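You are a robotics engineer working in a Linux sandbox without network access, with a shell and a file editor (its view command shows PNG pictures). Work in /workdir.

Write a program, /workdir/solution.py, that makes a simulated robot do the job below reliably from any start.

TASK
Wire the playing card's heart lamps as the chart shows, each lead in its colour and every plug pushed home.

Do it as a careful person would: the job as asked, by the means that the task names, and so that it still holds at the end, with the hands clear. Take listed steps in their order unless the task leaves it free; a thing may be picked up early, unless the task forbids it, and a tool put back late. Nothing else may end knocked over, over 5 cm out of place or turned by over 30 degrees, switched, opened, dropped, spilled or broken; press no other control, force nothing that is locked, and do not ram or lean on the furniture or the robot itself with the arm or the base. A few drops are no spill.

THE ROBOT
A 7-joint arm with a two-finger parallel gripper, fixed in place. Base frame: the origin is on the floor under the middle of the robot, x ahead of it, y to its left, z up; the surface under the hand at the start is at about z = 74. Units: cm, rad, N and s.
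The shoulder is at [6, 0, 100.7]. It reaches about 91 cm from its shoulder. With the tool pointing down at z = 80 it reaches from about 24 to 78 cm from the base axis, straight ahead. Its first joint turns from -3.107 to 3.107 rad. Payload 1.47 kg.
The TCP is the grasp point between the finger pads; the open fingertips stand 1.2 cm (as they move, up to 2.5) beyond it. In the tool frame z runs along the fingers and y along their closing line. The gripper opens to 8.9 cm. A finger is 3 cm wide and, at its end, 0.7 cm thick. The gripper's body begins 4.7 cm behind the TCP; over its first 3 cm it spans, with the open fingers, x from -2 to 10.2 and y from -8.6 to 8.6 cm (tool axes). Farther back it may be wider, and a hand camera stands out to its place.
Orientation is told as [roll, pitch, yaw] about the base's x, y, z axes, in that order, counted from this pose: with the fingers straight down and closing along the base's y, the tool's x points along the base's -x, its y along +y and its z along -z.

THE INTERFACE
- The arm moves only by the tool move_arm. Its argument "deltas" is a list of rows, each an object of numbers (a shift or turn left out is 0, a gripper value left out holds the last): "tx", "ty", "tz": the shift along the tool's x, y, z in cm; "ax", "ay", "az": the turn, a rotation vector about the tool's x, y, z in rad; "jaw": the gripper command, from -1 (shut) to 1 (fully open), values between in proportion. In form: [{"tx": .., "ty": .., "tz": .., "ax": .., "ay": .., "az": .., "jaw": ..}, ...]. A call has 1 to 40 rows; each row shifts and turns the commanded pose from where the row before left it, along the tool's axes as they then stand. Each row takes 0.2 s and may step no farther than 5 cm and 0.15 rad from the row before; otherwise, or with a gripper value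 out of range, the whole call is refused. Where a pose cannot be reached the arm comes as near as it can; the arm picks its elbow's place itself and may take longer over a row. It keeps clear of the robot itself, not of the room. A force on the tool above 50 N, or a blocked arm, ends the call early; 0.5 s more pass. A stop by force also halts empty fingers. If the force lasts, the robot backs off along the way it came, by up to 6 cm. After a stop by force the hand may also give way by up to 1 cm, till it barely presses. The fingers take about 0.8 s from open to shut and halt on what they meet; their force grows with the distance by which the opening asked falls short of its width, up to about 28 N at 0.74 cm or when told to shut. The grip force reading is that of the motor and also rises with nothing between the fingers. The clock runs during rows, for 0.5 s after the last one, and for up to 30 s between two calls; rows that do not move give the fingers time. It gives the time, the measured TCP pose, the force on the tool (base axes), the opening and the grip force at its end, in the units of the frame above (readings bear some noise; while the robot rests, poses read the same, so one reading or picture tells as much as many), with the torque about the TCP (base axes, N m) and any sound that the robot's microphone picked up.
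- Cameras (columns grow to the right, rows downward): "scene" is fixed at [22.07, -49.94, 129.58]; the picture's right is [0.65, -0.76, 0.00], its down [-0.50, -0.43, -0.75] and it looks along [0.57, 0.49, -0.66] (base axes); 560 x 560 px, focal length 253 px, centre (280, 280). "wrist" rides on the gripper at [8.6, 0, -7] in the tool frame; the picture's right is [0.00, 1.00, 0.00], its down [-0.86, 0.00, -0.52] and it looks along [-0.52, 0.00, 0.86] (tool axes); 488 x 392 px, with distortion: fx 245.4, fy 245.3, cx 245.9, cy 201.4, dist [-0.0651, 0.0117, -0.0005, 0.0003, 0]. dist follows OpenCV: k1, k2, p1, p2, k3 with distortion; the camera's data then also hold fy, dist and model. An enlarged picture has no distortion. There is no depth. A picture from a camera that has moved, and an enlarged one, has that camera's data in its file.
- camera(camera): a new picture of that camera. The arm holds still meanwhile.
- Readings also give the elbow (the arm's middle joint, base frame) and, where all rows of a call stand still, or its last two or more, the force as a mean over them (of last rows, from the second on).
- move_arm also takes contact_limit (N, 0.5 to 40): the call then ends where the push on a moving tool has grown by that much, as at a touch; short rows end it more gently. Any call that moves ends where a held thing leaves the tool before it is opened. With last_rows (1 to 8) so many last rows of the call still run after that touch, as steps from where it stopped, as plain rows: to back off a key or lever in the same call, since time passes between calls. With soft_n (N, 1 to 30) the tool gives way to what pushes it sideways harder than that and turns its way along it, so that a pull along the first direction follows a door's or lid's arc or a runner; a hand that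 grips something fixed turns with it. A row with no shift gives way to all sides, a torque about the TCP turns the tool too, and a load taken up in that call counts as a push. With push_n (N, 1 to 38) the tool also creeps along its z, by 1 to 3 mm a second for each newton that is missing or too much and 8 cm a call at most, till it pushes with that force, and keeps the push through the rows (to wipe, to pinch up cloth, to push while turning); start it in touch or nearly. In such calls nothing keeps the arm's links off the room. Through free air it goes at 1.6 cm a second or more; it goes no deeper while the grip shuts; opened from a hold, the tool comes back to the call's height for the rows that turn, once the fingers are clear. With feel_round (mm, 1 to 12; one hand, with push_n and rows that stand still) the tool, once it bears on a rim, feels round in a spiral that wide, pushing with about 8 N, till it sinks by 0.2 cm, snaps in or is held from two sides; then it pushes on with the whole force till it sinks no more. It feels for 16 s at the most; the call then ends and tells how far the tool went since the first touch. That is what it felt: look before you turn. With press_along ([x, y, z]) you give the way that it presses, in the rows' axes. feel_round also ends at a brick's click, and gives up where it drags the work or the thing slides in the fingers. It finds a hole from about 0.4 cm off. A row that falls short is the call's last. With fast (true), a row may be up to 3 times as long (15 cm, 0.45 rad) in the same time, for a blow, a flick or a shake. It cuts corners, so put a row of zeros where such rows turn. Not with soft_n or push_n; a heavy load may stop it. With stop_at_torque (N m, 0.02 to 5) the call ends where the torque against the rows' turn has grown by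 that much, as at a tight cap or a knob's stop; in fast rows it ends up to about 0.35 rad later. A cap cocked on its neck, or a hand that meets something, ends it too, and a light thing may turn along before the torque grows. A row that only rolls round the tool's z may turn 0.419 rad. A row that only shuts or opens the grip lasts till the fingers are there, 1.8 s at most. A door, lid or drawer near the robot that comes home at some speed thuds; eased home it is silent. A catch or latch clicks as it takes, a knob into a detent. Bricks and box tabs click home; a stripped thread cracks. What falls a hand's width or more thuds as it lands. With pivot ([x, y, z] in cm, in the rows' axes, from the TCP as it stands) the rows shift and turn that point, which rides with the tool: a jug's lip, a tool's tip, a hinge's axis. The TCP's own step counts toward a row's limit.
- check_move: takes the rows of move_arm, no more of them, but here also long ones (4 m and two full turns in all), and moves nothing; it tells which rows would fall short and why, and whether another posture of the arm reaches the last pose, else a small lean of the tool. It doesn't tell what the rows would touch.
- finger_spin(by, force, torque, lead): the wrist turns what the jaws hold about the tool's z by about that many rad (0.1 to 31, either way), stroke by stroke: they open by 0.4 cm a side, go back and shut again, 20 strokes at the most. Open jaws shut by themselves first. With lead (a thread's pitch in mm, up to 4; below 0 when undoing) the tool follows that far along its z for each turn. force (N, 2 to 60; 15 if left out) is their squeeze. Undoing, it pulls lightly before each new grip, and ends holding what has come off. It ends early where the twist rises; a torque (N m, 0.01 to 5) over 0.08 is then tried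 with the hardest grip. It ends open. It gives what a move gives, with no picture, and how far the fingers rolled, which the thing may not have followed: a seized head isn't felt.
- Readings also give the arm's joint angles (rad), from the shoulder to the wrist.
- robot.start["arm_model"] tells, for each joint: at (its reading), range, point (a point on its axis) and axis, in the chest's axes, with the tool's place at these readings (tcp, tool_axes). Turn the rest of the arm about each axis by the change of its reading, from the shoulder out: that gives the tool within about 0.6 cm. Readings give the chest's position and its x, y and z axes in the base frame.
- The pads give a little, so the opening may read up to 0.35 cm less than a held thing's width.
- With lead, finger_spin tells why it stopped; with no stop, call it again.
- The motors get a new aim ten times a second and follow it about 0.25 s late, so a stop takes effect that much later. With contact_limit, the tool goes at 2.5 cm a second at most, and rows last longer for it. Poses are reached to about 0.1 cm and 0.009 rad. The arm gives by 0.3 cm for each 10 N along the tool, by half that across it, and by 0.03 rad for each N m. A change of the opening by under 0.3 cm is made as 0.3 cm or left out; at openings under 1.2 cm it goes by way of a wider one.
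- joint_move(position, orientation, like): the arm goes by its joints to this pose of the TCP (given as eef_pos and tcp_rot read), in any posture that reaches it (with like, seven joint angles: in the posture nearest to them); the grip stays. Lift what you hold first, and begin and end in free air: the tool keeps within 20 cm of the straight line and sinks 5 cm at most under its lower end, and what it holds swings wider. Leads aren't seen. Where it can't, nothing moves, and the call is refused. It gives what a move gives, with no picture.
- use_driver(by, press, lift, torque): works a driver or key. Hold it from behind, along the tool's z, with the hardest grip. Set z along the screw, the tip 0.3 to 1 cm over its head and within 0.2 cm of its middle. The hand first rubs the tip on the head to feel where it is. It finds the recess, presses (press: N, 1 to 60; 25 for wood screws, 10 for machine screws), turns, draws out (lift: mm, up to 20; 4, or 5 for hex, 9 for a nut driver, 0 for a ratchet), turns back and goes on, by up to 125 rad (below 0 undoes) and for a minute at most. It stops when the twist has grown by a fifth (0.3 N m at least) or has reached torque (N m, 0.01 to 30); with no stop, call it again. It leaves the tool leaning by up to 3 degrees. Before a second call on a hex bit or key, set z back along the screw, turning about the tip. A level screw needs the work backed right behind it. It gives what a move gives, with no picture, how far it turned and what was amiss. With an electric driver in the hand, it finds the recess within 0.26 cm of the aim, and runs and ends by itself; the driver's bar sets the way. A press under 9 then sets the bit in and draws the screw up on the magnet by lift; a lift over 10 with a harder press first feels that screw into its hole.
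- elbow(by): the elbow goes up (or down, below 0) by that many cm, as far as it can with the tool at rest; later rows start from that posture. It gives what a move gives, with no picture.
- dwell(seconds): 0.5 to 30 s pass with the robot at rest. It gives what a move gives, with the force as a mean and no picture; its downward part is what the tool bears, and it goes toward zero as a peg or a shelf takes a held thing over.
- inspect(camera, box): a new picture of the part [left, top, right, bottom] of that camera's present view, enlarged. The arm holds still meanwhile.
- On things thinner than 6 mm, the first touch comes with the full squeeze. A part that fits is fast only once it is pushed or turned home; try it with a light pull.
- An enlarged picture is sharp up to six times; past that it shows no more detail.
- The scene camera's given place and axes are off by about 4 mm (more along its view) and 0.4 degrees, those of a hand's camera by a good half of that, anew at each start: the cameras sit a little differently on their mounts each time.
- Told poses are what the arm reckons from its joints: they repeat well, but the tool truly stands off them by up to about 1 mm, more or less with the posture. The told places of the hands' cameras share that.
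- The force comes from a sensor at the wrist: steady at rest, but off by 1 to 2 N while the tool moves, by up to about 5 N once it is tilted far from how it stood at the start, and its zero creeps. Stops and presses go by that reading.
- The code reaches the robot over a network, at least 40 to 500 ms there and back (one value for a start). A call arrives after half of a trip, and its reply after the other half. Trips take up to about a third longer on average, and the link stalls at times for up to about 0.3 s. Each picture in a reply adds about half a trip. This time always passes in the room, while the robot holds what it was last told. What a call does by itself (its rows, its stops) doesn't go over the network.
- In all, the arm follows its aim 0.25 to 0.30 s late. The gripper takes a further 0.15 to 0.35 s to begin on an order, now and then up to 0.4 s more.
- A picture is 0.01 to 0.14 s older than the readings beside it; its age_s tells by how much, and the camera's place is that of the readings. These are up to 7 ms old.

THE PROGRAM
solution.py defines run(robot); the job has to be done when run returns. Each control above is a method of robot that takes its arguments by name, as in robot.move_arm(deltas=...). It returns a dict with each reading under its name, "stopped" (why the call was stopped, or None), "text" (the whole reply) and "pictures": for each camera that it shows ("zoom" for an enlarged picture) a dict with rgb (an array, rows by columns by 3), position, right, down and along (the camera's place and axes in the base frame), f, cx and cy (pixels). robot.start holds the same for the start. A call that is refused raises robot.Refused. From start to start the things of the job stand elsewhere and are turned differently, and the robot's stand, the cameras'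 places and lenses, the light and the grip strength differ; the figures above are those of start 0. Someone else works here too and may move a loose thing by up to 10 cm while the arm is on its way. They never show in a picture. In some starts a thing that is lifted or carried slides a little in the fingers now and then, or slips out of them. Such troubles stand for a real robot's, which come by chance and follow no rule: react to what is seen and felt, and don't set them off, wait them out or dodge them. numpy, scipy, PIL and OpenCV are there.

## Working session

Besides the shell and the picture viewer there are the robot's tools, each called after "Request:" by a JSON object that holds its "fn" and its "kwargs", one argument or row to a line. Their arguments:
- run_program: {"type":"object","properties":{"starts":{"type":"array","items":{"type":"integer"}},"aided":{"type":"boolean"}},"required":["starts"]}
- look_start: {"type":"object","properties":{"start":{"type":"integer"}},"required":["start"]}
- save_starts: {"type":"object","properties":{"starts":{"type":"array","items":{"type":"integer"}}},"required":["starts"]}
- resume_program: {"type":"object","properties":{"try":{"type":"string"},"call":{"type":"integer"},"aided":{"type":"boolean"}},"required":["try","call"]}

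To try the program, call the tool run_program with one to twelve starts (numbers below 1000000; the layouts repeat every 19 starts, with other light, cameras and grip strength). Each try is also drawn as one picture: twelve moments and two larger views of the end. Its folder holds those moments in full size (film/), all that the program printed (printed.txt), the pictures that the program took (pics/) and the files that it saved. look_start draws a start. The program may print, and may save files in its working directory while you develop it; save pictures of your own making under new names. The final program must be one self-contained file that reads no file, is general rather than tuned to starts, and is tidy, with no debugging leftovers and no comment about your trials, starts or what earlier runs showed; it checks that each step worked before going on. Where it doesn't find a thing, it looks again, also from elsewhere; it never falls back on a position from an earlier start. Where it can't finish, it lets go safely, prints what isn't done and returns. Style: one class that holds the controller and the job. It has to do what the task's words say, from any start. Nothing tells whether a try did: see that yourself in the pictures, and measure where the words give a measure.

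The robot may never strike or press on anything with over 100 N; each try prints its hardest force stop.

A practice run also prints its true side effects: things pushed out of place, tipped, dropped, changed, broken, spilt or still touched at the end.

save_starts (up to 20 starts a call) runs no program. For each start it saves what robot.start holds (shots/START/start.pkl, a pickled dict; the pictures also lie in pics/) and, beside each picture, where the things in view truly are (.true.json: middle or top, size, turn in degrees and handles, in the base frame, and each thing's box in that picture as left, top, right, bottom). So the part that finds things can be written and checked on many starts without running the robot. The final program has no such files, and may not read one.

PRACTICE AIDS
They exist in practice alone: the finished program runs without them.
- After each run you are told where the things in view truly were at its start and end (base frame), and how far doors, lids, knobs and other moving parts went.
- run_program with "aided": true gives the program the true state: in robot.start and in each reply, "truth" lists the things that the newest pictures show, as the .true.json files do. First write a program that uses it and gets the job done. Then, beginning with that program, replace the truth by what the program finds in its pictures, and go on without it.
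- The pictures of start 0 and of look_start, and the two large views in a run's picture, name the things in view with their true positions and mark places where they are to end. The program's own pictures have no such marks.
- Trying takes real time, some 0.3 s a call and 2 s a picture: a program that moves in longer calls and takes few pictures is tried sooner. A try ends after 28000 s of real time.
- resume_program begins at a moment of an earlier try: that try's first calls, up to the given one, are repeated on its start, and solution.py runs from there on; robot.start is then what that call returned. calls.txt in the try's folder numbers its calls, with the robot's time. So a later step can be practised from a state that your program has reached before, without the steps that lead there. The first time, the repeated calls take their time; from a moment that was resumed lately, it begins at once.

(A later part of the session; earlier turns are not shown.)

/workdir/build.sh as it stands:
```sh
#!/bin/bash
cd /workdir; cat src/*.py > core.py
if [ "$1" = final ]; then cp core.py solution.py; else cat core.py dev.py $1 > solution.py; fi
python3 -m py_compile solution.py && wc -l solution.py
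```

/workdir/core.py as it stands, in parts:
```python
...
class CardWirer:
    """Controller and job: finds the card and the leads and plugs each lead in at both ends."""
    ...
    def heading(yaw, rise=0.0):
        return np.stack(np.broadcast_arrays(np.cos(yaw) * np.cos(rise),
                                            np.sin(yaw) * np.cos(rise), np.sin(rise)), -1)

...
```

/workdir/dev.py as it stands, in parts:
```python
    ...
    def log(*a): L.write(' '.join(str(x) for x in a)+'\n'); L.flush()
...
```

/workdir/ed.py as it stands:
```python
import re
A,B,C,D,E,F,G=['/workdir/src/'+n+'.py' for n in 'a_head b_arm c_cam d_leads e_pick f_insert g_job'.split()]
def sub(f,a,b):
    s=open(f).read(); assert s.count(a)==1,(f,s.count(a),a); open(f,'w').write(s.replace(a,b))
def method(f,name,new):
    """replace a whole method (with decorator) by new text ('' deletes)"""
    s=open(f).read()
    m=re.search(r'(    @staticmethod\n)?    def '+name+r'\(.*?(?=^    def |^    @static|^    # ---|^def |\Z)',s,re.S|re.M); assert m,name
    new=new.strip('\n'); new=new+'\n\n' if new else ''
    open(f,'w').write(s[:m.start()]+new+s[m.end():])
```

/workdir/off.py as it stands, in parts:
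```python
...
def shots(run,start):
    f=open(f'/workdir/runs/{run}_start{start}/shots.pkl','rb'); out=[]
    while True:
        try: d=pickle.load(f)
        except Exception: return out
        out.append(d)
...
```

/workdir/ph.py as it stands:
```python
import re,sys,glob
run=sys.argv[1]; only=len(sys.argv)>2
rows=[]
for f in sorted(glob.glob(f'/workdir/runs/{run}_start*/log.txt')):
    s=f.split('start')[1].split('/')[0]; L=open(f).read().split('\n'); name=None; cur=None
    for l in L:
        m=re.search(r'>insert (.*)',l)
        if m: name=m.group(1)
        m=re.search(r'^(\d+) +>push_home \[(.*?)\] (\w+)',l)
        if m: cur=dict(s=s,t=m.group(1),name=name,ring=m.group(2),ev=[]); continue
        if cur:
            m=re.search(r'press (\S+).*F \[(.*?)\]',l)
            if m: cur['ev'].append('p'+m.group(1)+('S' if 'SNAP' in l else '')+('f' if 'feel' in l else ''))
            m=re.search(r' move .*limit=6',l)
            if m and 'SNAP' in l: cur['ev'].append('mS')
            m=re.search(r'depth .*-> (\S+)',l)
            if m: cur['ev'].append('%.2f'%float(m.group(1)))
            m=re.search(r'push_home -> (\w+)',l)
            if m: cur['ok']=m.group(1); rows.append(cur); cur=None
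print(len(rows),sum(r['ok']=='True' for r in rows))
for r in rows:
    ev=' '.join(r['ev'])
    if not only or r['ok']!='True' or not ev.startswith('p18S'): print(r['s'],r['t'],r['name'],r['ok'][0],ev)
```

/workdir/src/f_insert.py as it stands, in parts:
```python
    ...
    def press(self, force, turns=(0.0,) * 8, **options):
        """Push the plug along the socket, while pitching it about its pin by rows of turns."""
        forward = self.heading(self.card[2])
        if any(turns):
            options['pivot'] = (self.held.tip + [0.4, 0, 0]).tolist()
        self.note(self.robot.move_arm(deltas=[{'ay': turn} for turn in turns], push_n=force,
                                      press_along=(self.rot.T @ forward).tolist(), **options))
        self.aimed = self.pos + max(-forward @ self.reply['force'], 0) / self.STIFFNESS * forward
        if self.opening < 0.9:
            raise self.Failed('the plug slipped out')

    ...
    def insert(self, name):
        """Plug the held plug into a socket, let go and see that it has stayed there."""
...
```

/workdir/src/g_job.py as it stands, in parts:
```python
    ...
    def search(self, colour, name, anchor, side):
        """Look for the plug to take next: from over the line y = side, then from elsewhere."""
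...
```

View /workdir/tmp/m.png

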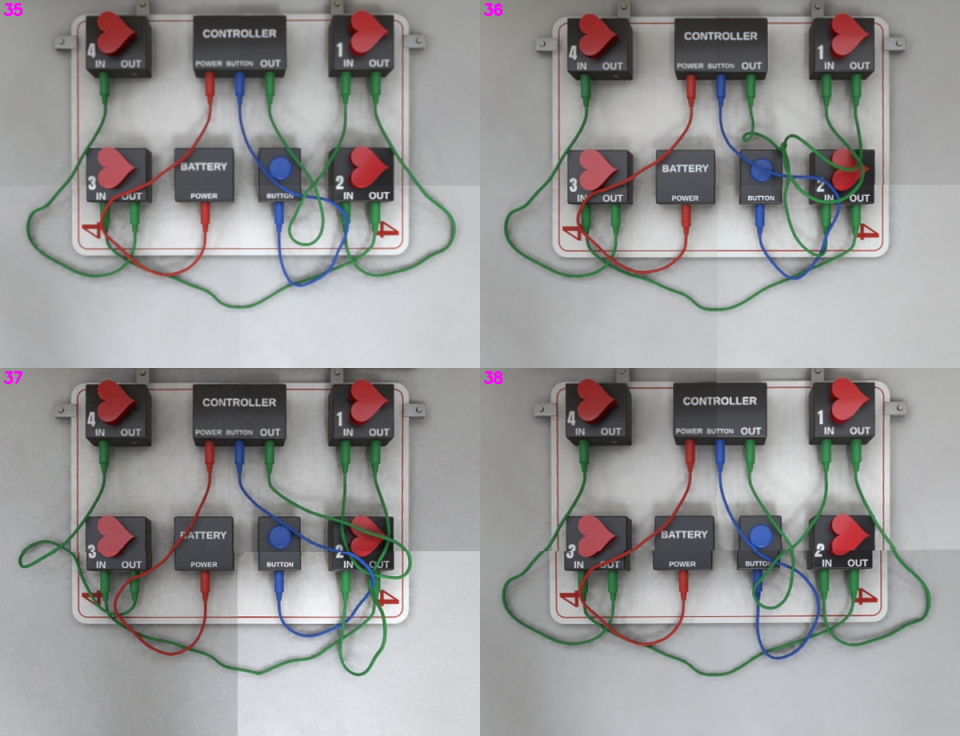

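View /workdir/runs/028_start29/film.png

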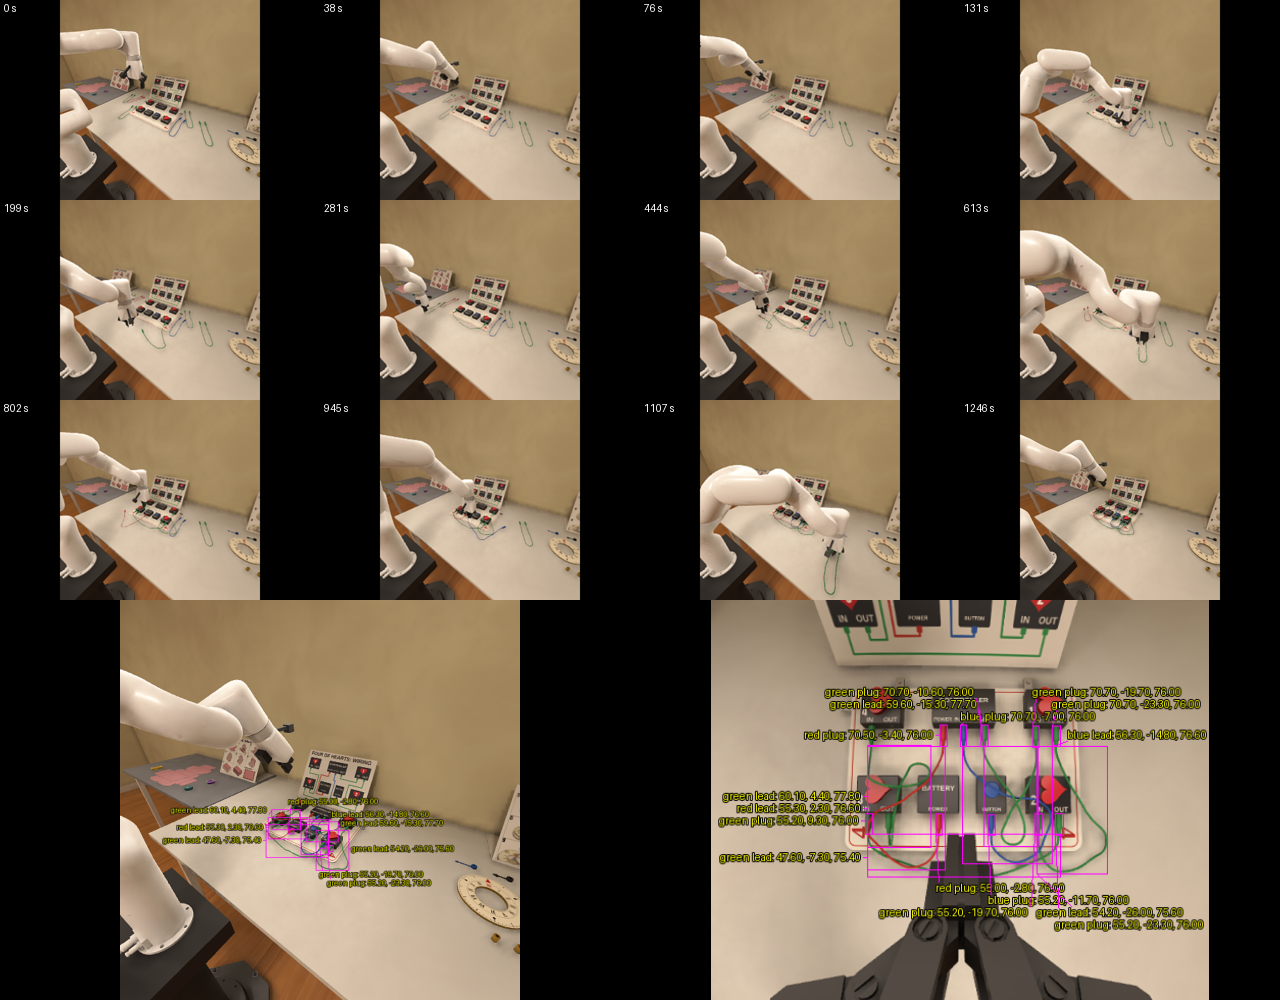

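```bash
cd /workdir && grep -n "controller POWER\|battery" runs/028_start36/log.txt | cut -c1-160 | head -30; python3 ph.py 028 | grep -i "power\|battery"; python3 ph.py 028 | grep -v "T p18S p18 "
```

```text
492:678 >connect red battery None 23.223
493:678   >search red battery None 23.223
503:685     choose red battery None False -> {colour=red pos=[72.9, 26.19, 74.38] yaw=0.105 score=0.895 socket=None mate=[70.7, 30.29, 74.38] margin=40.515}
507:685   >drag {colour=red pos=[72.9, 26.19, 74.38] yaw=0.105 score=0.895 socket=None mate=[70.7, 30.29, 74.38] margin=40.515} battery
508:685     plan_drag {colour=red pos=[72.9, 26.19, 74.38] yaw=0.105 score=0.895 socket=None mate=[70.7, 30.29, 74.38] margin=40.515} battery False -> ({point=[
526:718   >search red battery None 26.193
536:724     choose red battery None False -> {colour=red pos=[64.8, 25.15, 74.38] yaw=0.105 score=0.900 socket=None mate=[63.8, 28.65, 74.38] margin=40.358}
540:724   route {colour=red pos=[64.8, 25.15, 74.38] yaw=0.105 score=0.900 socket=None mate=[63.8, 28.65, 74.38] margin=40.358} battery -> (-2.840,True)
558:750   >deliver battery None
560:766   >insert battery
561:766     >find_socket battery
588:800 >connect red controller POWER battery 19.423
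589:800   >search red controller POWER battery 19.423
594:806     find_leads red battery -> ({colour=red pos=[61.5, 26.52, 74.38] yaw=0.628 score=0.904 socket=None mate=[54.94, -3.39, 74.38] margin=41.942},{colour=
595:806     choose red controller POWER battery False -> {colour=red pos=[61.5, 26.52, 74.38] yaw=0.628 score=0.904 socket=None mate=[54.94, -3.39, 74.38] margi
598:806   route {colour=red pos=[61.5, 26.52, 74.38] yaw=0.628 score=0.904 socket=None mate=[54.94, -3.39, 74.38] margin=41.942} controller POWER -> (2.957,True
616:830   >deliver controller POWER battery
618:845   >insert controller POWER
619:845     >find_socket controller POWER
1021:1364 >check_plug battery
1023:1364   >stand_out battery
1051:1376 >check_plug controller POWER
1053:1376   >stand_out controller POWER
29 787 battery T p18S p18 0.98
29 854 controller POWER T p18S p18 1.01
30 683 battery T p18 0.88 p19S p18 1.06
30 752 controller POWER T p18S p18 0.98
31 769 battery T p18S p18 1.01
31 836 controller POWER T p18S p18 1.03
32 718 battery T p18S p18 0.94
32 791 controller POWER T p18S p18 0.98
33 726 battery T p18S p18 0.95
33 797 controller POWER T p18S p18 1.00
34 886 battery T p18S p18 1.00
34 954 controller POWER T p18S p18 0.97
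35 660 battery T p18S p18 0.95
35 731 controller POWER T p18S p18 0.96
36 776 battery T p18 0.56 p19S p18 1.03
36 855 controller POWER T p18S p18 1.03
37 821 battery T p18S p18 1.03
37 900 controller POWER T p18S p18 0.97
38 853 battery T p18S p18 0.96
38 930 controller POWER T p18S p18 0.99
121 120
30 184 2 OUT T p18 1.04 p19S p18 1.48
30 353 3 OUT T p18 1.05 p19S p18 1.49
30 419 4 IN T p18 1.01 p19S p18 1.57
30 535 2 IN T p18 1.09 p19S p18 1.54
30 607 1 OUT T p18 1.03 p19S p18 1.59
30 683 battery T p18 0.88 p19S p18 1.06
30 973 controller BUTTON T p18 1.19 p19S p18 1.55
31 361 3 OUT T p18 0.96 p19S p18 1.47
31 582 2 IN T p18 1.08 p19S p18 1.56
31 1027 button T p18 1.20 p19S p18 1.50
31 1281 controller OUT T p18 1.05 p19S p18 1.54
33 146 2 OUT T p18 1.23 p19S p18 1.53
33 903 button T p18 1.03 p19S p18 1.52
34 752 2 IN T p18 1.07 p19S p18 1.49
36 114 2 OUT T p18 1.00 p19S p18 1.49
36 240 3 IN T p18 1.04 p19S p18 1.56
36 369 3 OUT T p18 1.00 p19S p18 1.53
36 570 2 IN T p18 1.03 p19S p18 1.50
36 654 1 OUT T p18 1.02 p19S p18 1.57
36 776 battery T p18 0.56 p19S p18 1.03
36 974 button F p18 0.80 p19 0.99 p19 1.26 p25
36 1002 button T 0.15 p20Sf p18 p18 1.33
36 1089 controller BUTTON T p18 1.02 p19S p18 1.48
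36 1204 1 IN T p18 0.89 p19 1.18 p19S p18 1.81
36 1336 controller OUT T p18 0.85 p19S p18 1.47
```

```bash
cd /workdir && cat off.py; cat pv.py; cat lg.sh; ls *.md notes* 2>/dev/null
```

```text
import pickle,numpy as np,cv2,glob,time,sys
from types import SimpleNamespace as Item
src=''.join(open(f).read() for f in sorted(glob.glob('/workdir/src/*.py')))
exec(src)
class Fake:
    class Refused(Exception): pass
    def __init__(s,i=0): s.start=pickle.load(open(f'/workdir/shots/{i}/start.pkl','rb'))
def conv(p): return Item(rgb=p['rgb'].astype(np.float32),f=p['f'],centre=np.array([p['cx'],p['cy']]),eye=np.array(p['position']),axes=np.array([p['right'],p['down'],p['along']]))
def show(w,ends,pics=None,scale=1):
    m=w.map
    if pics is not None: im=np.clip(w.mosaic(pics,0.4)[1]/w.white*170,0,255).astype(np.uint8)
    else: im=(np.stack([m.cover[c] for c in('red','green','blue')],-1)*255).astype(np.uint8)
    im=np.ascontiguousarray(im[::-1,::-1]); H,W=im.shape[:2]
    def px(p): return (int(round(W-1-(p[1]-m.corner[1])/w.CELL)),int(round(H-1-(p[0]-m.corner[0])/w.CELL)))
    cols=[(255,255,0),(255,0,255),(0,255,255),(255,128,0)]; k=0; seen=[]
    for e in ends:
        cv2.arrowedLine(im,px(e.pos),px(e.pos+3.5*w.heading(e.yaw)),(255,255,255),1)
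        cv2.putText(im,'%.2f'%getattr(e,'score',0),px(e.pos+5*w.heading(e.yaw)+[0,1.5,0]),0,.4,(255,255,255),1)
        if e.mate is not None and not any(e.mate is s for s in seen):
            seen.append(e); cv2.polylines(im,[np.array([px(p) for p in e.course])],False,cols[k%4],1)
            cv2.putText(im,'m%.0f L%.1f'%(e.margin,(len(e.course)-1)/2),px(e.course[len(e.course)//2]+[-2,4]),0,.4,cols[k%4],1); k+=1
    return im
def save(n,im): cv2.imwrite(n,im[...,::-1])
def shots(run,start):
    f=open(f'/workdir/runs/{run}_start{start}/shots.pkl','rb'); out=[]
    while True:
        try: d=pickle.load(f)
        except Exception: return out
        out.append(d)
def getpic(d):
    return Item(rgb=cv2.imdecode(d['jpg'],1).astype(np.float32),f=d['f'],centre=d['centre'],eye=d['eye'],axes=d['axes'])
def state(d,start=0):
    w=CardWirer(Fake(start%19)); w.pos,w.rot,w.white,w.table,w.card,w.seated=d['pos'],d['rot'],d['white'],d['table'],d['card'],d['seated']
    w.held=Item(**d['held']) if d['held'] else None; w.opening=1.15; return w
def gam(p): return (255*(p.rgb/255.)**0.75).astype(np.uint8).copy()
def sheet(ims,cols,scale=1,name='/workdir/tmp/m.png'):
    h=max(i.shape[0] for i in ims); w=max(i.shape[1] for i in ims)
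    ims=[np.pad(i,((0,h-i.shape[0]),(0,w-i.shape[1]),(0,0))) for i in ims]; ims+=[ims[0]*0]*(-len(ims)%cols)
    im=np.vstack([np.hstack(ims[i:i+cols]) for i in range(0,len(ims),cols)])
    save(name,cv2.resize(im,None,fx=scale,fy=scale,interpolation=cv2.INTER_AREA))
def label(im,t): cv2.putText(im,str(t),(4,18),0,.6,(255,0,255),2); return im
# pv.py run start cols scale n...
from off import *
S=shots(sys.argv[1],sys.argv[2]); sheet([label(gam(getpic(S[int(n)])),n) for n in sys.argv[5:]],int(sys.argv[3]),float(sys.argv[4]))
#!/bin/bash
# lg.sh run start from to [all]
f=/workdir/runs/$1_start$2/log.txt
if [ -z "$5" ]; then flt='plug_room|find_leads|search|map from|choose| swing | grip [02]\.'; else flt='plug_room|find_leads|search|choose'; fi
awk -v a=$3 -v b=$4 '{if($1+0>0)t=$1+0} t>=a && t<=b' $f | grep -Ev "$flt" | sed -E 's/colour=//g; s/ socket=None//g; s/ score=[0-9.]+//g; s/ cost=[0-9.]+//g; s/stopped in row ([0-9]+).*  /STOP\1 /; s/step=[0-9.]+ //; s/-0\.0([],])/0\1/g; s/, /,/g; s/ +/ /g; s/([0-9]\.[0-9]{2})[0-9]/\1/g' | cut -c1-${W:-170}
```

```bash
cd /workdir && W=200 ./lg.sh 028 36 0 50; W=200 ./lg.sh 028 36 760 885
```

```text
0 >find_card
2 grip 0 -> None @ [39.14,0.89,107.2] F [0.0,-0.1,0.0] o 0.0 j [-0.66,-2.7] #1
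9 match_card (<pic 0>,<pic 1>,<pic 2>,<pic 3>) -> ([56.4,-6.81,0],0.80)
9 >calibrate
16 grip 4.00 -> None @ [36.02,-7.03,87.52] F [0.0,0.2,-0.2] o 4.0 j [0,-0.22] #9
21 fit_fingers <pic 4> 4.00 -> ([-0.06,0,-0.26],0.64)
28 move [36.0,-7.0,78.04] <rot 3.14 -0.00> limit=5 -> True @ [35.97,-6.97,78.08] F [0.0,0.2,0.1] o 2.21 j [-0.02,-0.24] #16
32 move [35.99,-6.99,74.06] <rot 3.14 -0.00> limit=2.50 -> False @ [36.01,-6.99,76.52] F [-0.1,0.1,0.1] o 2.21 j [-0.02,-0.24] STOP14 #17
33 move [35.99,-6.99,74.06] <rot 3.14 -0.00> limit=2.50 -> False @ [36.02,-7.0,76.52] F [0.1,0.1,0.6] o 2.21 j [-0.02,-0.24] STOP3 #18
33 touch [0,0,-1.0] 4 -> True @ [36.02,-7.0,76.52] F [0.1,0.1,0.6] o 2.21 j [-0.02,-0.24] STOP3 #18
33 >find_card
38 move [36.02,-7.0,87.52] limit=5 -> True @ [35.99,-6.93,87.48] F [-0.1,0.2,-0.3] o 2.21 j [-0.02,-0.23] #19
40 grip 0 -> None @ [35.99,-6.93,87.47] F [0.0,0.1,-0.4] o 0.0 j [-0.02,-0.23] #20
45 match_card (<pic 5>,<pic 6>,<pic 7>,<pic 8>) -> ([56.3,-6.78,0],0.80)
45 >connect green 2 OUT None 23.22
45 grip 0 -> None @ [51.19,0.02,108.27] F [-0.8,1.2,-1.1] o 0.0 j [0.01,-0.01] #26
764 move [50.65,-2.58,83.07] <rot -0.00 -0.00> limit=5 -> True @ [50.56,-2.55,82.97] F [0.5,-0.7,-0.7] o 1.15 j [0.72,-3.07] #362
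766 >insert battery
766 >find_socket battery
769 move [50.88,-2.58,77.96] <rot -0.00 -0.00> limit=5 -> True @ [50.86,-2.54,77.93] F [0.4,-0.8,-0.6] o 1.15 j [0.99,-2.72] #364
769 find_rim <pic 114> -> [-0.73,0.0,1.96]
769 find_ring <pic 114> [56.3,-2.58,75.98] red -> [56.3,-2.8,75.7]
771 move [52.48,-2.8,78.38] <rot -0.00 -0.00> limit=5 -> True @ [52.42,-2.79,78.39] F [0.0,-1.0,-0.6] o 1.15 j [0.97,-2.72] #366
773 move [53.96,-2.8,78.38] <rot -0.00 -0.00> limit=2.50 -> False @ [53.05,-2.82,78.33] F [-0.4,-0.7,-0.3] o 1.15 j [0.96,-2.73] STOP8 #367
775 move [53.96,-2.8,78.38] <rot -0.00 -0.00> limit=2.50 -> False @ [53.04,-2.77,78.37] F [0.0,-0.9,-0.8] o 1.15 j [0.96,-2.72] STOP3 #368
775 touch [1.0,0,0.0] 1.50 -> True @ [53.04,-2.77,78.37] F [0.0,-0.9,-0.8] o 1.15 j [0.96,-2.72] STOP3 #368
775 depth [56.3,-2.8,75.7] -> -0.15
776 move [51.93,-2.8,77.8] <rot -0.00 -0.00> limit=5 -> True @ [51.91,-2.84,77.81] F [0.5,-0.9,-0.4] o 1.15 j [0.96,-2.72] #369
776 find_ring <pic 115> [56.15,-2.8,75.82] red -> [56.15,-2.76,75.78]
776 find_socket -> [56.15,-2.76,75.78]
776 >push_home [56.15,-2.76,75.78] False
778 move [52.73,-2.76,77.81] <rot -0.00 -0.00> limit=5 -> True @ [52.74,-2.76,77.77] F [0.4,-0.9,-0.6] o 1.15 j [0.95,-2.72] #371
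780 move [53.63,-2.76,77.79] limit=6 -> False @ [53.07,-2.82,77.81] F [0.1,-1.3,-0.6] o 1.15 j [0.94,-2.72] STOP6 #372
782 press 18 -> None @ [53.63,-2.81,77.72] F [-18.5,-2.0,6.6] o 1.15 j [0.93,-2.72] #373
782 depth [56.15,-2.76,75.78] -> 0.55
785 press 19 (0.02,0.02,0.02,0.02,-0.04,-0.04) -> None @ [54.11,-2.81,77.67] F [-16.9,-2.5,6.3] o 1.12 j [0.92,-2.72] SNAP #374
786 press 18 (0.00,0.00,0.00) -> None @ [54.11,-2.81,77.68] F [-20.0,-3.2,8.1] o 1.12 j [0.92,-2.72] #375
786 depth [56.15,-2.76,75.78] -> 1.02
786 push_home -> True
787 move [54.32,-2.81,77.68] -> True @ [54.08,-2.82,77.65] F [-5.7,-1.9,0.3] o 1.12 j [0.92,-2.72] #376
794 move [54.22,-2.81,87.53] limit=5 -> True @ [54.17,-2.79,87.63] F [0.2,-1.2,-0.5] o 2.21 j [1.17,-2.89] #378
796 grip 0 -> None @ [54.18,-2.79,87.64] F [0.3,-1.2,-0.7] o 0.0 j [1.17,-2.89] #379
800 connect -> 19.42
800 >connect red controller POWER battery 19.42
800 grip 0 -> None @ [48.55,-2.7,88.59] F [-0.4,-0.7,-1.2] o 0.0 j [0,-0.24] #381
806 route {red pos=[61.5,26.52,74.38] yaw=0.62 mate=[54.94,-3.39,74.38] margin=41.94} controller POWER -> (2.95,True)
806 >pick {red pos=[61.5,26.52,74.38] yaw=0.62 mate=[54.94,-3.39,74.38] margin=41.94} 2.95
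815 fit_plug (<pic 121>,<pic 122>) {red pos=[61.5,26.52,74.38] yaw=0.62 mate=[54.94,-3.39,74.38] margin=41.94} -> ([61.18,26.33,74.56,0.61,-0.11],0.73)
815 locate {red pos=[61.18,26.33,74.56] yaw=0.60 mate=[54.94,-3.39,74.38] margin=41.94 rise=0.00} 2.95 -> True
820 move [60.73,26.01,78.22] <rot 0.61 -0.00> limit=5 -> True @ [60.74,25.95,78.2] F [0.3,-0.8,-0.8] o 2.21 j [-0.05,2.96] #393
821 move [60.66,25.98,77.92] <rot 0.61 -0.00> limit=5 -> True @ [60.65,25.97,77.89] F [0.3,-0.9,-0.6] o 2.21 j [-0.05,2.96] #395
825 move [60.65,25.97,76.11] <rot 0.60 0.00> limit=2.50 -> False @ [60.66,25.91,76.54] F [0.0,-1.0,-0.3] o 2.21 j [-0.05,2.95] STOP14 #396
825 touch [0,0,-1.0] 1.80 1.40 -> True @ [60.66,25.91,76.54] F [0.0,-1.0,-0.3] o 2.21 j [-0.05,2.95] STOP14 #396
826 grip 0 -> None @ [60.65,25.91,76.54] F [0.3,-1.0,-0.8] o 1.15 j [-0.05,2.95] #397
826 find_rim <pic 124> -> [-0.64,0.0,1.98]
830 move [60.66,25.91,83.07] limit=8 -> True @ [60.59,25.97,83.05] F [0.4,-1.2,-0.8] o 1.15 j [-0.06,2.96] #399
830 find_rim <pic 125> -> [-0.64,0.0,1.98]
830 find_pin <pic 125> -> None
 held {red centre=[-0.64,0.0,1.98] rise=-0.01 tip=[-3.03,0.0,2.0] roll=0.00 end=[61.11,26.29,74.56]}
830 pick -> True
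830 >deliver controller POWER battery
844 move [66.25,-3.18,83.06] <rot -0.00 -0.00> limit=5 -> True @ [66.36,-3.08,83.05] F [0.4,-0.9,-0.9] o 1.15 j [-0.25,2.98] #401
845 >insert controller POWER
845 >find_socket controller POWER
848 move [66.55,-3.18,77.96] <rot -0.00 0.01> limit=5 -> True @ [66.61,-3.12,78.04] F [0.5,-0.9,-0.1] o 1.15 j [-0.65,2.75] #403
848 find_rim <pic 126> -> [-0.64,0,1.98]
848 find_ring <pic 126> [71.9,-3.18,75.98] red -> [71.9,-3.38,75.64]
850 move [68.15,-3.38,78.32] <rot -0.00 0.01> limit=5 -> True @ [68.19,-3.37,78.35] F [0.3,-0.9,-0.6] o 1.15 j [-0.65,2.76] #405
852 move [69.67,-3.37,78.33] <rot -0.00 0.01> limit=2.50 -> False @ [68.59,-3.34,78.35] F [0.0,-0.7,-0.7] o 1.15 j [-0.64,2.77] STOP6 #406
854 move [69.67,-3.37,78.33] <rot -0.00 0.01> limit=2.50 -> False @ [68.59,-3.32,78.34] F [-0.3,-0.7,-0.7] o 1.15 j [-0.64,2.77] STOP3 #407
854 touch [1.0,0,0.0] 1.50 -> True @ [68.59,-3.32,78.34] F [-0.3,-0.7,-0.7] o 1.15 j [-0.64,2.77] STOP3 #407
854 depth [71.9,-3.38,75.64] -> -0.25
855 move [67.49,-3.38,77.83] <rot -0.00 0.01> limit=5 -> True @ [67.54,-3.39,77.87] F [0.5,-0.8,-0.5] o 1.15 j [-0.64,2.74] #408
855 find_ring <pic 127> [71.64,-3.38,75.85] red -> [71.64,-3.36,75.83]
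855 find_socket -> [71.64,-3.36,75.83]
855 >push_home [71.64,-3.36,75.83] False
857 move [68.29,-3.36,77.86] <rot -0.00 0.01> limit=5 -> True @ [68.31,-3.37,77.86] F [0.1,-0.8,-0.6] o 1.15 j [-0.64,2.76] #410
859 move [69.2,-3.36,77.86] limit=6 -> False @ [68.64,-3.42,77.89] F [0.4,-1.4,-0.5] o 1.15 j [-0.64,2.76] STOP6 #411
862 press 18 -> None @ [69.65,-3.44,77.74] F [-14.9,-0.2,4.1] o 1.12 j [-0.62,2.78] SNAP #412
863 press 18 (0.00,0.00,0.00) -> None @ [69.68,-3.44,77.73] F [-19.0,0.1,5.5] o 1.12 j [-0.62,2.78] #413
863 depth [71.64,-3.36,75.83] -> 1.03
863 push_home -> True
864 move [69.89,-3.44,77.73] -> True @ [69.65,-3.43,77.7] F [-2.4,-1.3,-1.3] o 1.12 j [-0.62,2.78] #414
871 move [69.79,-3.44,87.39] limit=5 -> True @ [69.77,-3.34,87.54] F [0.3,-0.8,-0.9] o 2.21 j [-0.68,2.82] #416
872 grip 0 -> None @ [69.79,-3.33,87.47] F [0.4,-0.6,-0.9] o 0.0 j [-0.68,2.82] #417
877 connect -> -3.39
877 >connect blue button None -36.77
877 grip 0 -> None @ [64.03,-3.28,88.63] F [-0.3,-0.4,-1.2] o 0.0 j [-0.01,-0.18] #419
883 >drag {blue pos=[63.7,-29.76,74.38] yaw=-0.52 mate=[61.3,-33.46,74.38] margin=12.10} button
883 plan_drag {blue pos=[63.7,-29.76,74.38] yaw=-0.52 mate=[61.3,-33.46,74.38] margin=12.10} button False -> ({point=[46.17,-31.22,73.98] yaw=3.06 lean=0.00 length=25.50},[-19.82,2.66,0.0])
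```

```bash
cd /workdir && cat > t41.py <<'EOF'
import re,glob,sys,numpy as np
rows=[]
def vec(s): return np.array(eval(s))
for run in sys.argv[1:]:
  for d in sorted(glob.glob(f'runs/{run}_start*')):
    L=open(d+'/log.txt').read().split('\n'); st=int(d.split('start')[1]); table=None; sh=None
    for i,l in enumerate(L):
        if 'fit_fingers' in l: sh=vec(re.search(r'-> \((\[.*?\])',l)[1])
        if table is None and ' touch ' in l: table=vec(re.search(r'@ (\[.*?\])',l)[1])[2]
        if ' touch [-0.0, -0.0, -1.0]' in l or ' touch [0.0, 0.0, -1.0]' in l: pick=vec(re.search(r'@ (\[.*?\])',l)[1])[2]
        if ' held {' in l: held=l
        if '>insert' in l: name=l.split('>insert ')[1]
        if '>push_home' in l and 'False' in l:
            ring=vec(re.search(r'(\[.*?\])',l)[1])
            try:
              aim=vec(re.search(r'move (\[.*?\])',L[i+1])[1]); p0=vec(re.search(r'@ (\[.*?\])',L[i+2])[1])
              j=next(k for k in range(i,i+8) if ' press ' in L[k]); p1=vec(re.search(r'@ (\[.*?\])',L[j])[1]); F=vec(re.search(r'F (\[.*?\])',L[j])[1]); ok='SNAP' in L[j]
            except Exception as e: continue
            rise=float(re.search(r'rise=(\S+)',held)[1]); cx=vec(re.search(r'centre=(\[.*?\])',held)[1]); roll=0
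            rows.append((st,name,ok,ring[2]-table+2.54,aim[2]-table,p1[2]-p0[2],p1[1]-p0[1],F[0],F[1],F[2],rise,cx[0],sh))
for st in sorted(set(r[0] for r in rows)):
    R=[r for r in rows if r[0]==st]; a=np.array([r[3:12] for r in R])
    print(st,'ok %2d/%2d'%(sum(r[2] for r in R),len(R)),'ringz %.2f aimz %.2f dz %.2f dy %.2f F %.1f %.1f %.1f rise %.3f cx %.2f'%tuple(np.median(a,0)),R[0][12])
for n in sorted(set(r[1] for r in rows)):
    R=[r for r in rows if r[1]==n]; a=np.array([r[3:12] for r in R])
    print('%18s'%n,'ok %2d/%2d'%(sum(r[2] for r in R),len(R)),'ringz %.2f aimz %.2f dz %.2f dy %.2f F %.1f %.1f %.1f rise %.3f cx %.2f'%tuple(np.median(a,0)))
EOF
python3 t41.py 021 028
```

```text
19 ok 11/12 ringz 1.98 aimz 1.46 dz -0.05 dy 0.00 F -18.1 1.8 6.2 rise -0.001 cx -0.56 [ 0.31 -0.07 -0.11]
20 ok 12/12 ringz 1.93 aimz 1.43 dz -0.01 dy -0.00 F -18.9 1.1 7.9 rise 0.000 cx -0.52 [-0.07  0.22 -0.01]
21 ok 12/12 ringz 1.96 aimz 1.48 dz -0.02 dy -0.00 F -17.9 -0.9 6.6 rise -0.001 cx -0.52 [ 0.2  -0.03 -0.04]
22 ok 12/12 ringz 2.03 aimz 1.55 dz 0.02 dy -0.00 F -19.4 1.9 6.3 rise -0.009 cx -0.47 [ 0.15 -0.11  0.19]
23 ok 11/12 ringz 1.93 aimz 1.43 dz -0.01 dy -0.00 F -18.6 0.6 7.4 rise -0.013 cx -0.56 [-0.14  0.16  0.29]
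24 ok 11/12 ringz 1.97 aimz 1.46 dz -0.01 dy 0.01 F -18.2 0.5 6.6 rise -0.007 cx -0.57 [0.1  0.09 0.1 ]
25 ok 12/12 ringz 1.99 aimz 1.47 dz -0.03 dy 0.00 F -18.0 1.2 6.5 rise -0.001 cx -0.55 [ 0.39  0.07 -0.21]
26 ok 12/12 ringz 1.98 aimz 1.48 dz -0.02 dy -0.00 F -18.1 -1.1 5.7 rise -0.007 cx -0.47 [-0.   -0.1   0.33]
27 ok 12/12 ringz 2.00 aimz 1.47 dz 0.02 dy -0.00 F -19.1 -0.6 6.0 rise -0.008 cx -0.46 [ 0.07  0.12 -0.06]
28 ok 13/13 ringz 1.97 aimz 1.50 dz 0.02 dy 0.00 F -18.5 -0.5 7.2 rise 0.000 cx -0.54 [ 0.05  0.04 -0.34]
29 ok 12/12 ringz 2.02 aimz 1.48 dz -0.00 dy -0.01 F -18.8 1.6 6.0 rise -0.006 cx -0.44 [-0.15  0.02  0.49]
30 ok  5/12 ringz 1.89 aimz 1.38 dz -0.11 dy -0.02 F -17.8 0.2 6.7 rise -0.007 cx -0.64 [-0.09  0.33  0.03]
31 ok  8/12 ringz 1.94 aimz 1.43 dz -0.08 dy -0.02 F -17.6 0.6 6.0 rise -0.009 cx -0.58 [-0.05 -0.1   0.34]
32 ok 12/12 ringz 1.99 aimz 1.49 dz 0.00 dy 0.02 F -19.0 1.4 7.1 rise -0.003 cx -0.52 [-0.03 -0.15  0.17]
33 ok 10/12 ringz 1.97 aimz 1.42 dz -0.03 dy 0.01 F -17.6 1.5 6.4 rise -0.009 cx -0.50 [0.03 0.15 0.51]
34 ok 11/12 ringz 1.95 aimz 1.45 dz -0.02 dy -0.01 F -18.5 2.1 6.9 rise -0.007 cx -0.54 [ 0.08 -0.1   0.35]
35 ok 12/12 ringz 1.96 aimz 1.45 dz 0.00 dy 0.00 F -19.0 2.5 7.3 rise -0.004 cx -0.51 [-0.25  0.22  0.13]
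36 ok  2/12 ringz 1.85 aimz 1.36 dz -0.11 dy -0.02 F -17.5 -0.1 6.2 rise -0.005 cx -0.70 [-0.06 -0.   -0.26]
37 ok 12/12 ringz 1.95 aimz 1.55 dz -0.02 dy 0.00 F -18.1 0.9 6.3 rise -0.001 cx -0.58 [0.09 0.01 0.11]
38 ok 12/12 ringz 2.01 aimz 1.56 dz -0.03 dy -0.00 F -17.9 -0.3 5.8 rise 0.002 cx -0.55 [ 0.22  0.12 -0.29]
              1 IN ok 19/20 ringz 1.98 aimz 1.48 dz -0.02 dy -0.02 F -18.8 3.2 6.0 rise -0.002 cx -0.54
             1 OUT ok 18/20 ringz 1.98 aimz 1.46 dz -0.00 dy -0.02 F -18.6 3.2 6.0 rise -0.006 cx -0.54
              2 IN ok 14/20 ringz 1.96 aimz 1.46 dz -0.04 dy -0.01 F -18.2 1.7 7.0 rise -0.003 cx -0.54
             2 OUT ok 17/20 ringz 1.96 aimz 1.41 dz -0.01 dy -0.01 F -18.2 2.5 6.4 rise -0.004 cx -0.52
              3 IN ok 19/20 ringz 1.96 aimz 1.46 dz -0.03 dy 0.02 F -18.2 -0.9 7.0 rise -0.004 cx -0.54
             3 OUT ok 17/20 ringz 1.98 aimz 1.47 dz -0.02 dy 0.00 F -17.9 -1.1 6.6 rise -0.007 cx -0.55
              4 IN ok 18/20 ringz 1.97 aimz 1.48 dz -0.02 dy 0.01 F -18.5 -0.8 6.4 rise -0.003 cx -0.53
           battery ok 18/20 ringz 1.93 aimz 1.42 dz -0.03 dy 0.00 F -18.4 -0.5 7.8 rise -0.007 cx -0.56
            button ok 17/20 ringz 1.97 aimz 1.47 dz -0.03 dy -0.00 F -18.2 1.2 6.5 rise -0.001 cx -0.56
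 controller BUTTON ok 18/20 ringz 1.96 aimz 1.48 dz -0.02 dy -0.00 F -18.1 0.2 6.2 rise -0.002 cx -0.50
    controller OUT ok 19/21 ringz 1.97 aimz 1.46 dz -0.01 dy -0.01 F -18.3 0.6 6.1 rise -0.009 cx -0.48
  controller POWER ok 20/20 ringz 1.94 aimz 1.44 dz -0.01 dy -0.01 F -18.5 1.2 6.8 rise -0.008 cx -0.54
```

```bash
cd /workdir && cat rs.py; W=200 ./lg.sh 028 36 95 135; W=200 ./lg.sh 028 36 965 1025
```

```text
"""rs.py run start pic body.py : builds solution.py that resumes with the state saved at that pic; body defines main(w)"""
from off import *
import re,base64,subprocess
run,start,n,body=sys.argv[1:5]; d=shots(run,start)[int(n)]
st=pickle.load(open(f'/workdir/shots/{int(start)%19}/start.pkl','rb')) if not glob.glob(f'shots/{start}/start.pkl') else pickle.load(open(f'shots/{start}/start.pkl','rb'))
felt={};name=None
for l in open(f'runs/{run}_start{start}/log.txt'):
    m=re.search(r'>find_socket (.*)$',l)
    if m: name=m.group(1)
    m=re.search(r'find_socket -> (\[.*\])',l)
    if m: felt[name]=eval(m.group(1))
S=dict(start={k:st[k] for k in('arm_model','chest position')},card=list(map(float,d['card'])),table=float(d['table']),white=d['white'].tolist(),seated=d['seated'],felt=felt,eye=(d['rot'].T@(d['eye']-d['pos'])).tolist())
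open('xr.py','w').write(f'''
RS={S!r}
def DEV_MAIN(robot):
    s=dict(robot.start); s.update(RS['start']); type(robot).start=s
    w=CardWirer(robot); w.card=np.array(RS['card']); w.table=RS['table']; w.white=np.array(RS['white']); w.seated=dict(RS['seated']); w.eye=np.array(RS['eye'])
    w.felt={{k:np.array(v) for k,v in RS['felt'].items() if k in w.seated}}; w.home={{k:v-1.1*w.heading(w.card[2]) for k,v in w.felt.items()}}
    main(w)
'''+open(body).read())
subprocess.run(['./build.sh','xr.py'])
99 move [40.3,-16.5,82.99] <rot -0.30 -0.00> limit=5 -> True @ [40.32,-16.54,82.97] F [0.2,0.2,-0.4] o 1.12 j [1.74,-2.96] #46
104 move [50.65,-22.51,82.99] <rot -0.00 -0.00> limit=5 -> True @ [50.62,-22.55,83.01] F [0.1,0.4,-0.2] o 1.15 j [1.07,-2.9] #47
104 >insert 2 OUT
104 >find_socket 2 OUT
107 move [50.51,-22.47,78.07] <rot -0.00 -0.01> limit=5 -> True @ [50.51,-22.56,78.0] F [-0.1,0.5,-0.2] o 1.15 j [0.94,-2.81] #48
107 find_rim <pic 18> -> [-0.71,0.0,2.12]
107 find_ring <pic 18> [56.3,-22.98,75.98] green -> [56.3,-23.34,75.7]
109 move [52.11,-22.83,78.49] <rot -0.00 -0.01> limit=5 -> True @ [52.08,-22.9,78.46] F [0.0,0.3,-0.1] o 1.15 j [0.92,-2.82] #50
112 move [53.6,-22.86,78.48] <rot -0.00 -0.01> limit=2.50 -> False @ [52.57,-22.94,78.44] F [-0.3,0.3,-0.1] o 1.12 j [0.92,-2.82] STOP6 #51
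113 move [53.6,-22.86,78.48] <rot -0.00 -0.01> limit=2.50 -> False @ [52.57,-22.89,78.43] F [-0.3,0.1,-0.1] o 1.12 j [0.92,-2.82] STOP3 #52
113 touch [1.0,0,0.0] 1.50 -> True @ [52.57,-22.89,78.43] F [-0.3,0.1,-0.1] o 1.12 j [0.92,-2.82] STOP3 #52
113 depth [56.3,-23.34,75.7] -> -0.24
114 move [51.47,-22.83,77.98] <rot -0.00 -0.01> limit=5 -> True @ [51.47,-22.82,78.09] F [0.1,0.2,0.1] o 1.12 j [0.92,-2.81] #53
114 find_ring <pic 19> [56.05,-23.34,75.9] green -> [56.05,-23.3,75.86]
114 find_socket -> [56.05,-23.3,75.86]
114 >push_home [56.05,-23.3,75.86] False
116 move [52.27,-22.79,77.99] <rot -0.00 -0.01> limit=5 -> True @ [52.29,-22.74,77.98] F [-0.1,0.4,0.0] o 1.12 j [0.92,-2.82] #55
119 move [53.18,-22.77,77.99] limit=6 -> True @ [52.96,-22.84,78.05] F [-4.4,-0.6,1.9] o 1.15 j [0.91,-2.82] #56
121 press 18 -> None @ [53.6,-22.89,77.9] F [-17.9,1.0,6.7] o 1.12 j [0.89,-2.83] #57
121 depth [56.05,-23.3,75.86] -> 0.99
124 press 19 (0.02,0.02,0.02,0.02,-0.04,-0.04) -> None @ [54.1,-22.89,77.83] F [-14.5,1.0,4.2] o 1.12 j [0.88,-2.83] SNAP #58
125 press 18 (0.00,0.00,0.00) -> None @ [54.11,-22.89,77.84] F [-18.9,2.0,6.2] o 1.12 j [0.88,-2.83] #59
125 depth [56.05,-23.3,75.86] -> 1.48
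125 push_home -> True
126 move [54.32,-22.89,77.84] -> True @ [54.07,-22.9,77.81] F [-7.7,-0.4,1.1] o 1.12 j [0.88,-2.83] #60
133 move [54.22,-22.89,87.53] limit=5 -> True @ [54.27,-22.79,87.67] F [-0.3,0.3,0.0] o 2.24 j [1.04,-3.0] #62
134 grip 0 -> None @ [54.28,-22.81,87.7] F [-0.2,0.4,0.1] o 0.0 j [1.05,-3.0] #63
967 move [50.5,-11.49,77.98] <rot -0.00 -0.01> limit=5 -> True @ [50.52,-11.47,78.03] F [0.4,-0.6,-0.6] o 1.15 j [-0.27,2.79] #461
967 find_rim <pic 144> -> [-0.72,0.01,1.97]
967 find_ring <pic 144> [56.3,-11.48,75.98] blue -> [56.3,-11.66,75.68]
969 move [52.1,-11.67,78.38] <rot -0.00 -0.01> limit=5 -> True @ [52.13,-11.66,78.35] F [0.3,-0.5,-0.6] o 1.15 j [-0.27,2.79] #463
971 move [53.61,-11.67,78.37] <rot -0.00 -0.01> limit=2.50 -> False @ [52.6,-11.6,78.31] F [-0.4,-0.3,-0.3] o 1.15 j [-0.26,2.79] STOP7 #464
972 move [53.61,-11.67,78.37] <rot -0.00 -0.01> limit=2.50 -> False @ [52.6,-11.63,78.36] F [0.0,-0.4,-0.7] o 1.15 j [-0.27,2.79] STOP3 #465
972 touch [1.0,0,0.0] 1.50 -> True @ [52.6,-11.63,78.36] F [0.0,-0.4,-0.7] o 1.15 j [-0.27,2.79] STOP3 #465
972 depth [56.3,-11.66,75.68] -> -0.19
974 move [51.51,-11.67,77.84] <rot -0.00 -0.01> limit=5 -> True @ [51.55,-11.67,77.82] F [0.4,-0.3,-0.5] o 1.15 j [-0.27,2.79] #466
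974 find_ring <pic 145> [56.11,-11.66,75.84] blue -> [56.11,-11.64,75.82]
974 find_socket -> [56.11,-11.64,75.82]
974 >push_home [56.11,-11.64,75.82] False
976 move [52.31,-11.65,77.87] <rot -0.00 -0.01> limit=5 -> True @ [52.32,-11.63,77.85] F [0.4,-0.7,-0.8] o 1.15 j [-0.27,2.78] #468
978 move [53.21,-11.64,77.86] limit=6 -> False @ [52.69,-11.65,77.86] F [0.4,-0.4,-0.8] o 1.15 j [-0.27,2.78] STOP9 #469
981 press 18 -> None @ [53.45,-11.74,77.57] F [-18.2,0.9,4.5] o 1.12 j [-0.26,2.79] #470
981 depth [56.11,-11.64,75.82] -> 0.80
983 press 19 (0.02,0.02,0.02,0.02,-0.04,-0.04) -> None @ [53.66,-11.73,77.63] F [-18.1,0.8,6.3] o 1.15 j [-0.27,2.79] #471
983 depth [56.11,-11.64,75.82] -> 0.99
985 press 19 (-0.02,-0.02,-0.02,-0.02,0.04,0.04) -> None @ [53.91,-11.73,77.62] F [-17.4,0.4,5.0] o 1.12 j [-0.27,2.78] #472
985 depth [56.11,-11.64,75.82] -> 1.26
987 press 25 (0.00,0.00,0.00,0.00,-0.00,-0.00) -> None @ [54.22,-11.72,77.51] F [-23.1,0.7,5.4] o 1.12 j [-0.27,2.79] #473
987 push_home -> False
987 depth [56.11,-11.64,75.82] -> 1.54
992 move [52.07,-11.72,77.51] -> True @ [52.46,-11.62,77.68] F [0.7,-0.4,-0.8] o 1.12 j [-0.28,2.78] #474
992 >find_socket button
994 move [50.5,-11.49,77.98] <rot -0.00 -0.01> limit=5 -> True @ [50.75,-11.45,78.12] F [1.0,-0.3,-0.6] o 1.12 j [-0.29,2.78] #475
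994 find_rim <pic 146> -> [-0.42,0.0,1.97]
994 find_pin <pic 146> -> None
 held {blue centre=[-0.42,0.0,1.97] rise=0.05 tip=[-3.25,-0.01,1.89] roll=0.00 end=[43.74,-27.62,74.56]}
994 find_ring <pic 146> [56.3,-11.48,75.98] blue -> [56.3,-11.66,75.72]
996 move [52.48,-11.65,78.52] <rot -0.00 -0.06> limit=5 -> True @ [52.57,-11.65,78.6] F [0.6,-0.4,-0.8] o 1.12 j [-0.29,2.8] #477
999 move [54.02,-11.65,78.55] <rot 0.01 -0.07> limit=2.50 -> False @ [53.39,-11.59,78.56] F [0.0,-0.9,-1.0] o 1.12 j [-0.29,2.8] STOP10 #478
1001 move [54.02,-11.65,78.55] <rot 0.01 -0.07> limit=2.50 -> False @ [53.39,-11.62,78.61] F [-0.4,-0.8,-0.7] o 1.12 j [-0.29,2.8] STOP3 #479
1001 touch [1.0,0,0.0] 1.50 -> True @ [53.39,-11.62,78.61] F [-0.4,-0.8,-0.7] o 1.12 j [-0.29,2.8] STOP3 #479
1001 depth [56.3,-11.66,75.72] -> 0.20
1002 move [52.28,-11.65,77.66] <rot -0.00 -0.06> limit=5 -> True @ [52.31,-11.63,77.7] F [0.8,-0.7,-0.7] o 1.12 j [-0.29,2.8] #480
1002 find_ring <pic 147> [56.5,-11.66,75.56] blue -> [56.5,-11.68,75.48]
1002 find_socket -> [56.5,-11.68,75.48]
1002 >push_home [56.5,-11.68,75.48] True
1004 move [53.08,-11.67,77.63] <rot -0.00 -0.06> limit=5 -> True @ [53.1,-11.62,77.54] F [0.6,-0.8,-0.6] o 1.12 j [-0.29,2.8] #482
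1006 move [53.99,-11.65,77.59] limit=6 -> False @ [53.52,-11.67,77.67] F [0.2,-0.9,-0.1] o 1.12 j [-0.29,2.8] STOP9 #483
1006 depth [56.5,-11.68,75.48] -> 0.14
1010 press 20 (0.00,0.00,0.00) feel_round=3 -> None @ [54.8,-11.71,77.78] F [-0.9,-0.9,-0.6] o 1.12 j [-0.29,2.81] stopped in row 3: it sank and bears again,or is h SNAP #484
1012 press 18 -> None @ [54.81,-11.71,77.8] F [-17.6,0.8,7.8] o 1.12 j [-0.29,2.81] #485
1014 press 18 (0.00,0.00,0.00) -> None @ [54.81,-11.71,77.8] F [-17.7,1.0,7.9] o 1.12 j [-0.29,2.81] #486
1014 depth [56.5,-11.68,75.48] -> 1.32
1014 push_home -> True
1015 move [55.02,-11.71,77.8] -> True @ [54.81,-11.71,77.79] F [-7.5,-0.3,2.7] o 1.12 j [-0.29,2.81] #487
1019 move [54.94,-11.71,87.52] limit=5 -> False @ [54.98,-11.77,79.28] F [-4.7,-0.2,4.4] o 2.21 j [-0.3,2.82] STOP2 #489
1020 move [51.02,-11.17,79.28] limit=5 -> False @ [54.96,-11.72,79.15] F [-0.8,0.2,0.5] o 2.21 j [-0.3,2.82] STOP1 #490
1024 move [54.96,-11.72,87.52] limit=5 -> True @ [54.92,-11.71,87.43] F [0.5,-0.6,-0.7] o 2.21 j [-0.34,2.85] #491
```

```bash
cd /workdir && cat > t42.py <<'EOF'
from ed import *
sub(F,'''        """Push the plug along the socket, while pitching it about its pin by rows of turns."""
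        forward = self.heading(self.card[2])
''','''        """Push the plug along the socket, while pitching it about its pin by rows of turns.

        The push rises a little, because the arm sags under it.
        """
        forward, way = self.heading(self.card[2], np.array([0, self.SAG]))
''')
sub(F,'''press_along=(self.rot.T @ forward).tolist(), **options))
        self.aimed = self.pos + max(-forward @ self.reply['force'], 0) / self.STIFFNESS * forward
''','''press_along=(self.rot.T @ way).tolist(), **options))
        self.aimed = self.pos + max(-forward @ self.reply['force'], 0) / self.STIFFNESS * way
''')
sub(A,"    UP = np","    SAG = 0.1                   # how steeply that aim has to rise to keep the push level\n    UP = np")
EOF
python3 t42.py
cat > mk.py <<'EOF'
# mk.py run start pic slope name : resume body for one insertion
from off import *
import subprocess
run,start,n,slope,name=sys.argv[1:6]; h=shots(run,start)[int(n)]['held']
open('xb.py','w').write(f'''
def main(w):
    CardWirer.SAG={slope}
    w.held=Item(colour={h['colour']!r},centre=np.array({h['centre'].tolist()}),rise={float(h['rise'])},tip=np.array({h['tip'].tolist()}),roll={float(h['roll'])},end=None)
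    pr=CardWirer.press
    def press(s,*a,**k):
        pr(s,*a,**k); print('press',a[0],s.pos,s.reply['force'],s.snapped)
    CardWirer.press=press
    w.insert({name!r}); print(w.home, w.reply['force'])
''')
subprocess.run(['python3','rs.py',run,start,n,'xb.py'])
EOF
python3 mk.py 028 36 18 0.12 "2 OUT"
```

```text
1474 solution.py
```

Request:
{"fn": "resume_program", "kwargs": {
  "try": "028_start36",
  "call": 47
}}

```text
start 36: the program ran to its end; ended at 138 s after 18 calls; force stops 0; side effects: none; picture: runs/029_start36/film.png
truly, at the start (base frame, cm): red lead middle [59.9, 26.4, 74.2]; blue lead middle [51.2, -29.4, 74.2]; blue plug middle [63.8, -30.0, 74.6], turned -122.0 degrees; blue plug middle [61.5, -33.7, 74.6], turned -122.0 degrees; green lead middle [67.1, -32.0, 74.5]; green plug middle [79.6, -32.4, 74.6], turned -128.0 degrees; green plug middle [76.9, -35.8, 74.6], turned -129.0 degrees; green lead middle [51.1, -49.1, 74.2]; green plug middle [63.3, -50.1, 74.6], turned -105.0 degrees; green plug middle [62.2, -54.3, 74.6], turned -105.0 degrees; green lead middle [59.4, 21.5, 74.3]; green plug middle [71.6, 18.7, 74.6], turned -107.0 degrees; green plug middle [70.1, 16.3, 74.6], turned -108.0 degrees; green lead middle [71.3, 38.3, 74.2]
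truly, at the end (base frame, cm): red lead middle [59.9, 26.4, 74.2]; blue lead middle [51.2, -29.4, 74.2]; blue plug middle [63.8, -30.0, 74.6], turned -122.0 degrees; blue plug middle [61.5, -33.7, 74.6], turned -122.0 degrees; green lead middle [67.1, -32.0, 74.5]; green plug middle [79.6, -32.4, 74.6], turned -128.0 degrees; green plug middle [76.9, -35.8, 74.6], turned -129.0 degrees; green lead middle [51.1, -49.1, 74.2]; green plug middle [63.3, -50.1, 74.6], turned -105.0 degrees; green plug middle [62.2, -54.3, 74.6], turned -105.0 degrees; green lead middle [50.1, -5.6, 74.7]; green plug middle [55.2, -23.3, 76.0], turned -90.0 degrees; green lead middle [71.3, 38.3, 74.2]
press 18 [ 53.55 -22.88  77.89] [-19.2, 2.9, 4.6] False
press 19 [ 54.12 -22.87  77.9 ] [-18.6, 2.5, 3.6] True
press 18 [ 54.12 -22.87  77.9 ] [-18.7, 2.5, 3.6] True
{'2 OUT': array([ 54.9463498 , -23.19003133,  75.82421781])} [-0.7, 0.9, -0.6]
```

```bash
cd /workdir && python3 mk.py 028 36 18 0.3 "2 OUT"
```

```text
1474 solution.py
```

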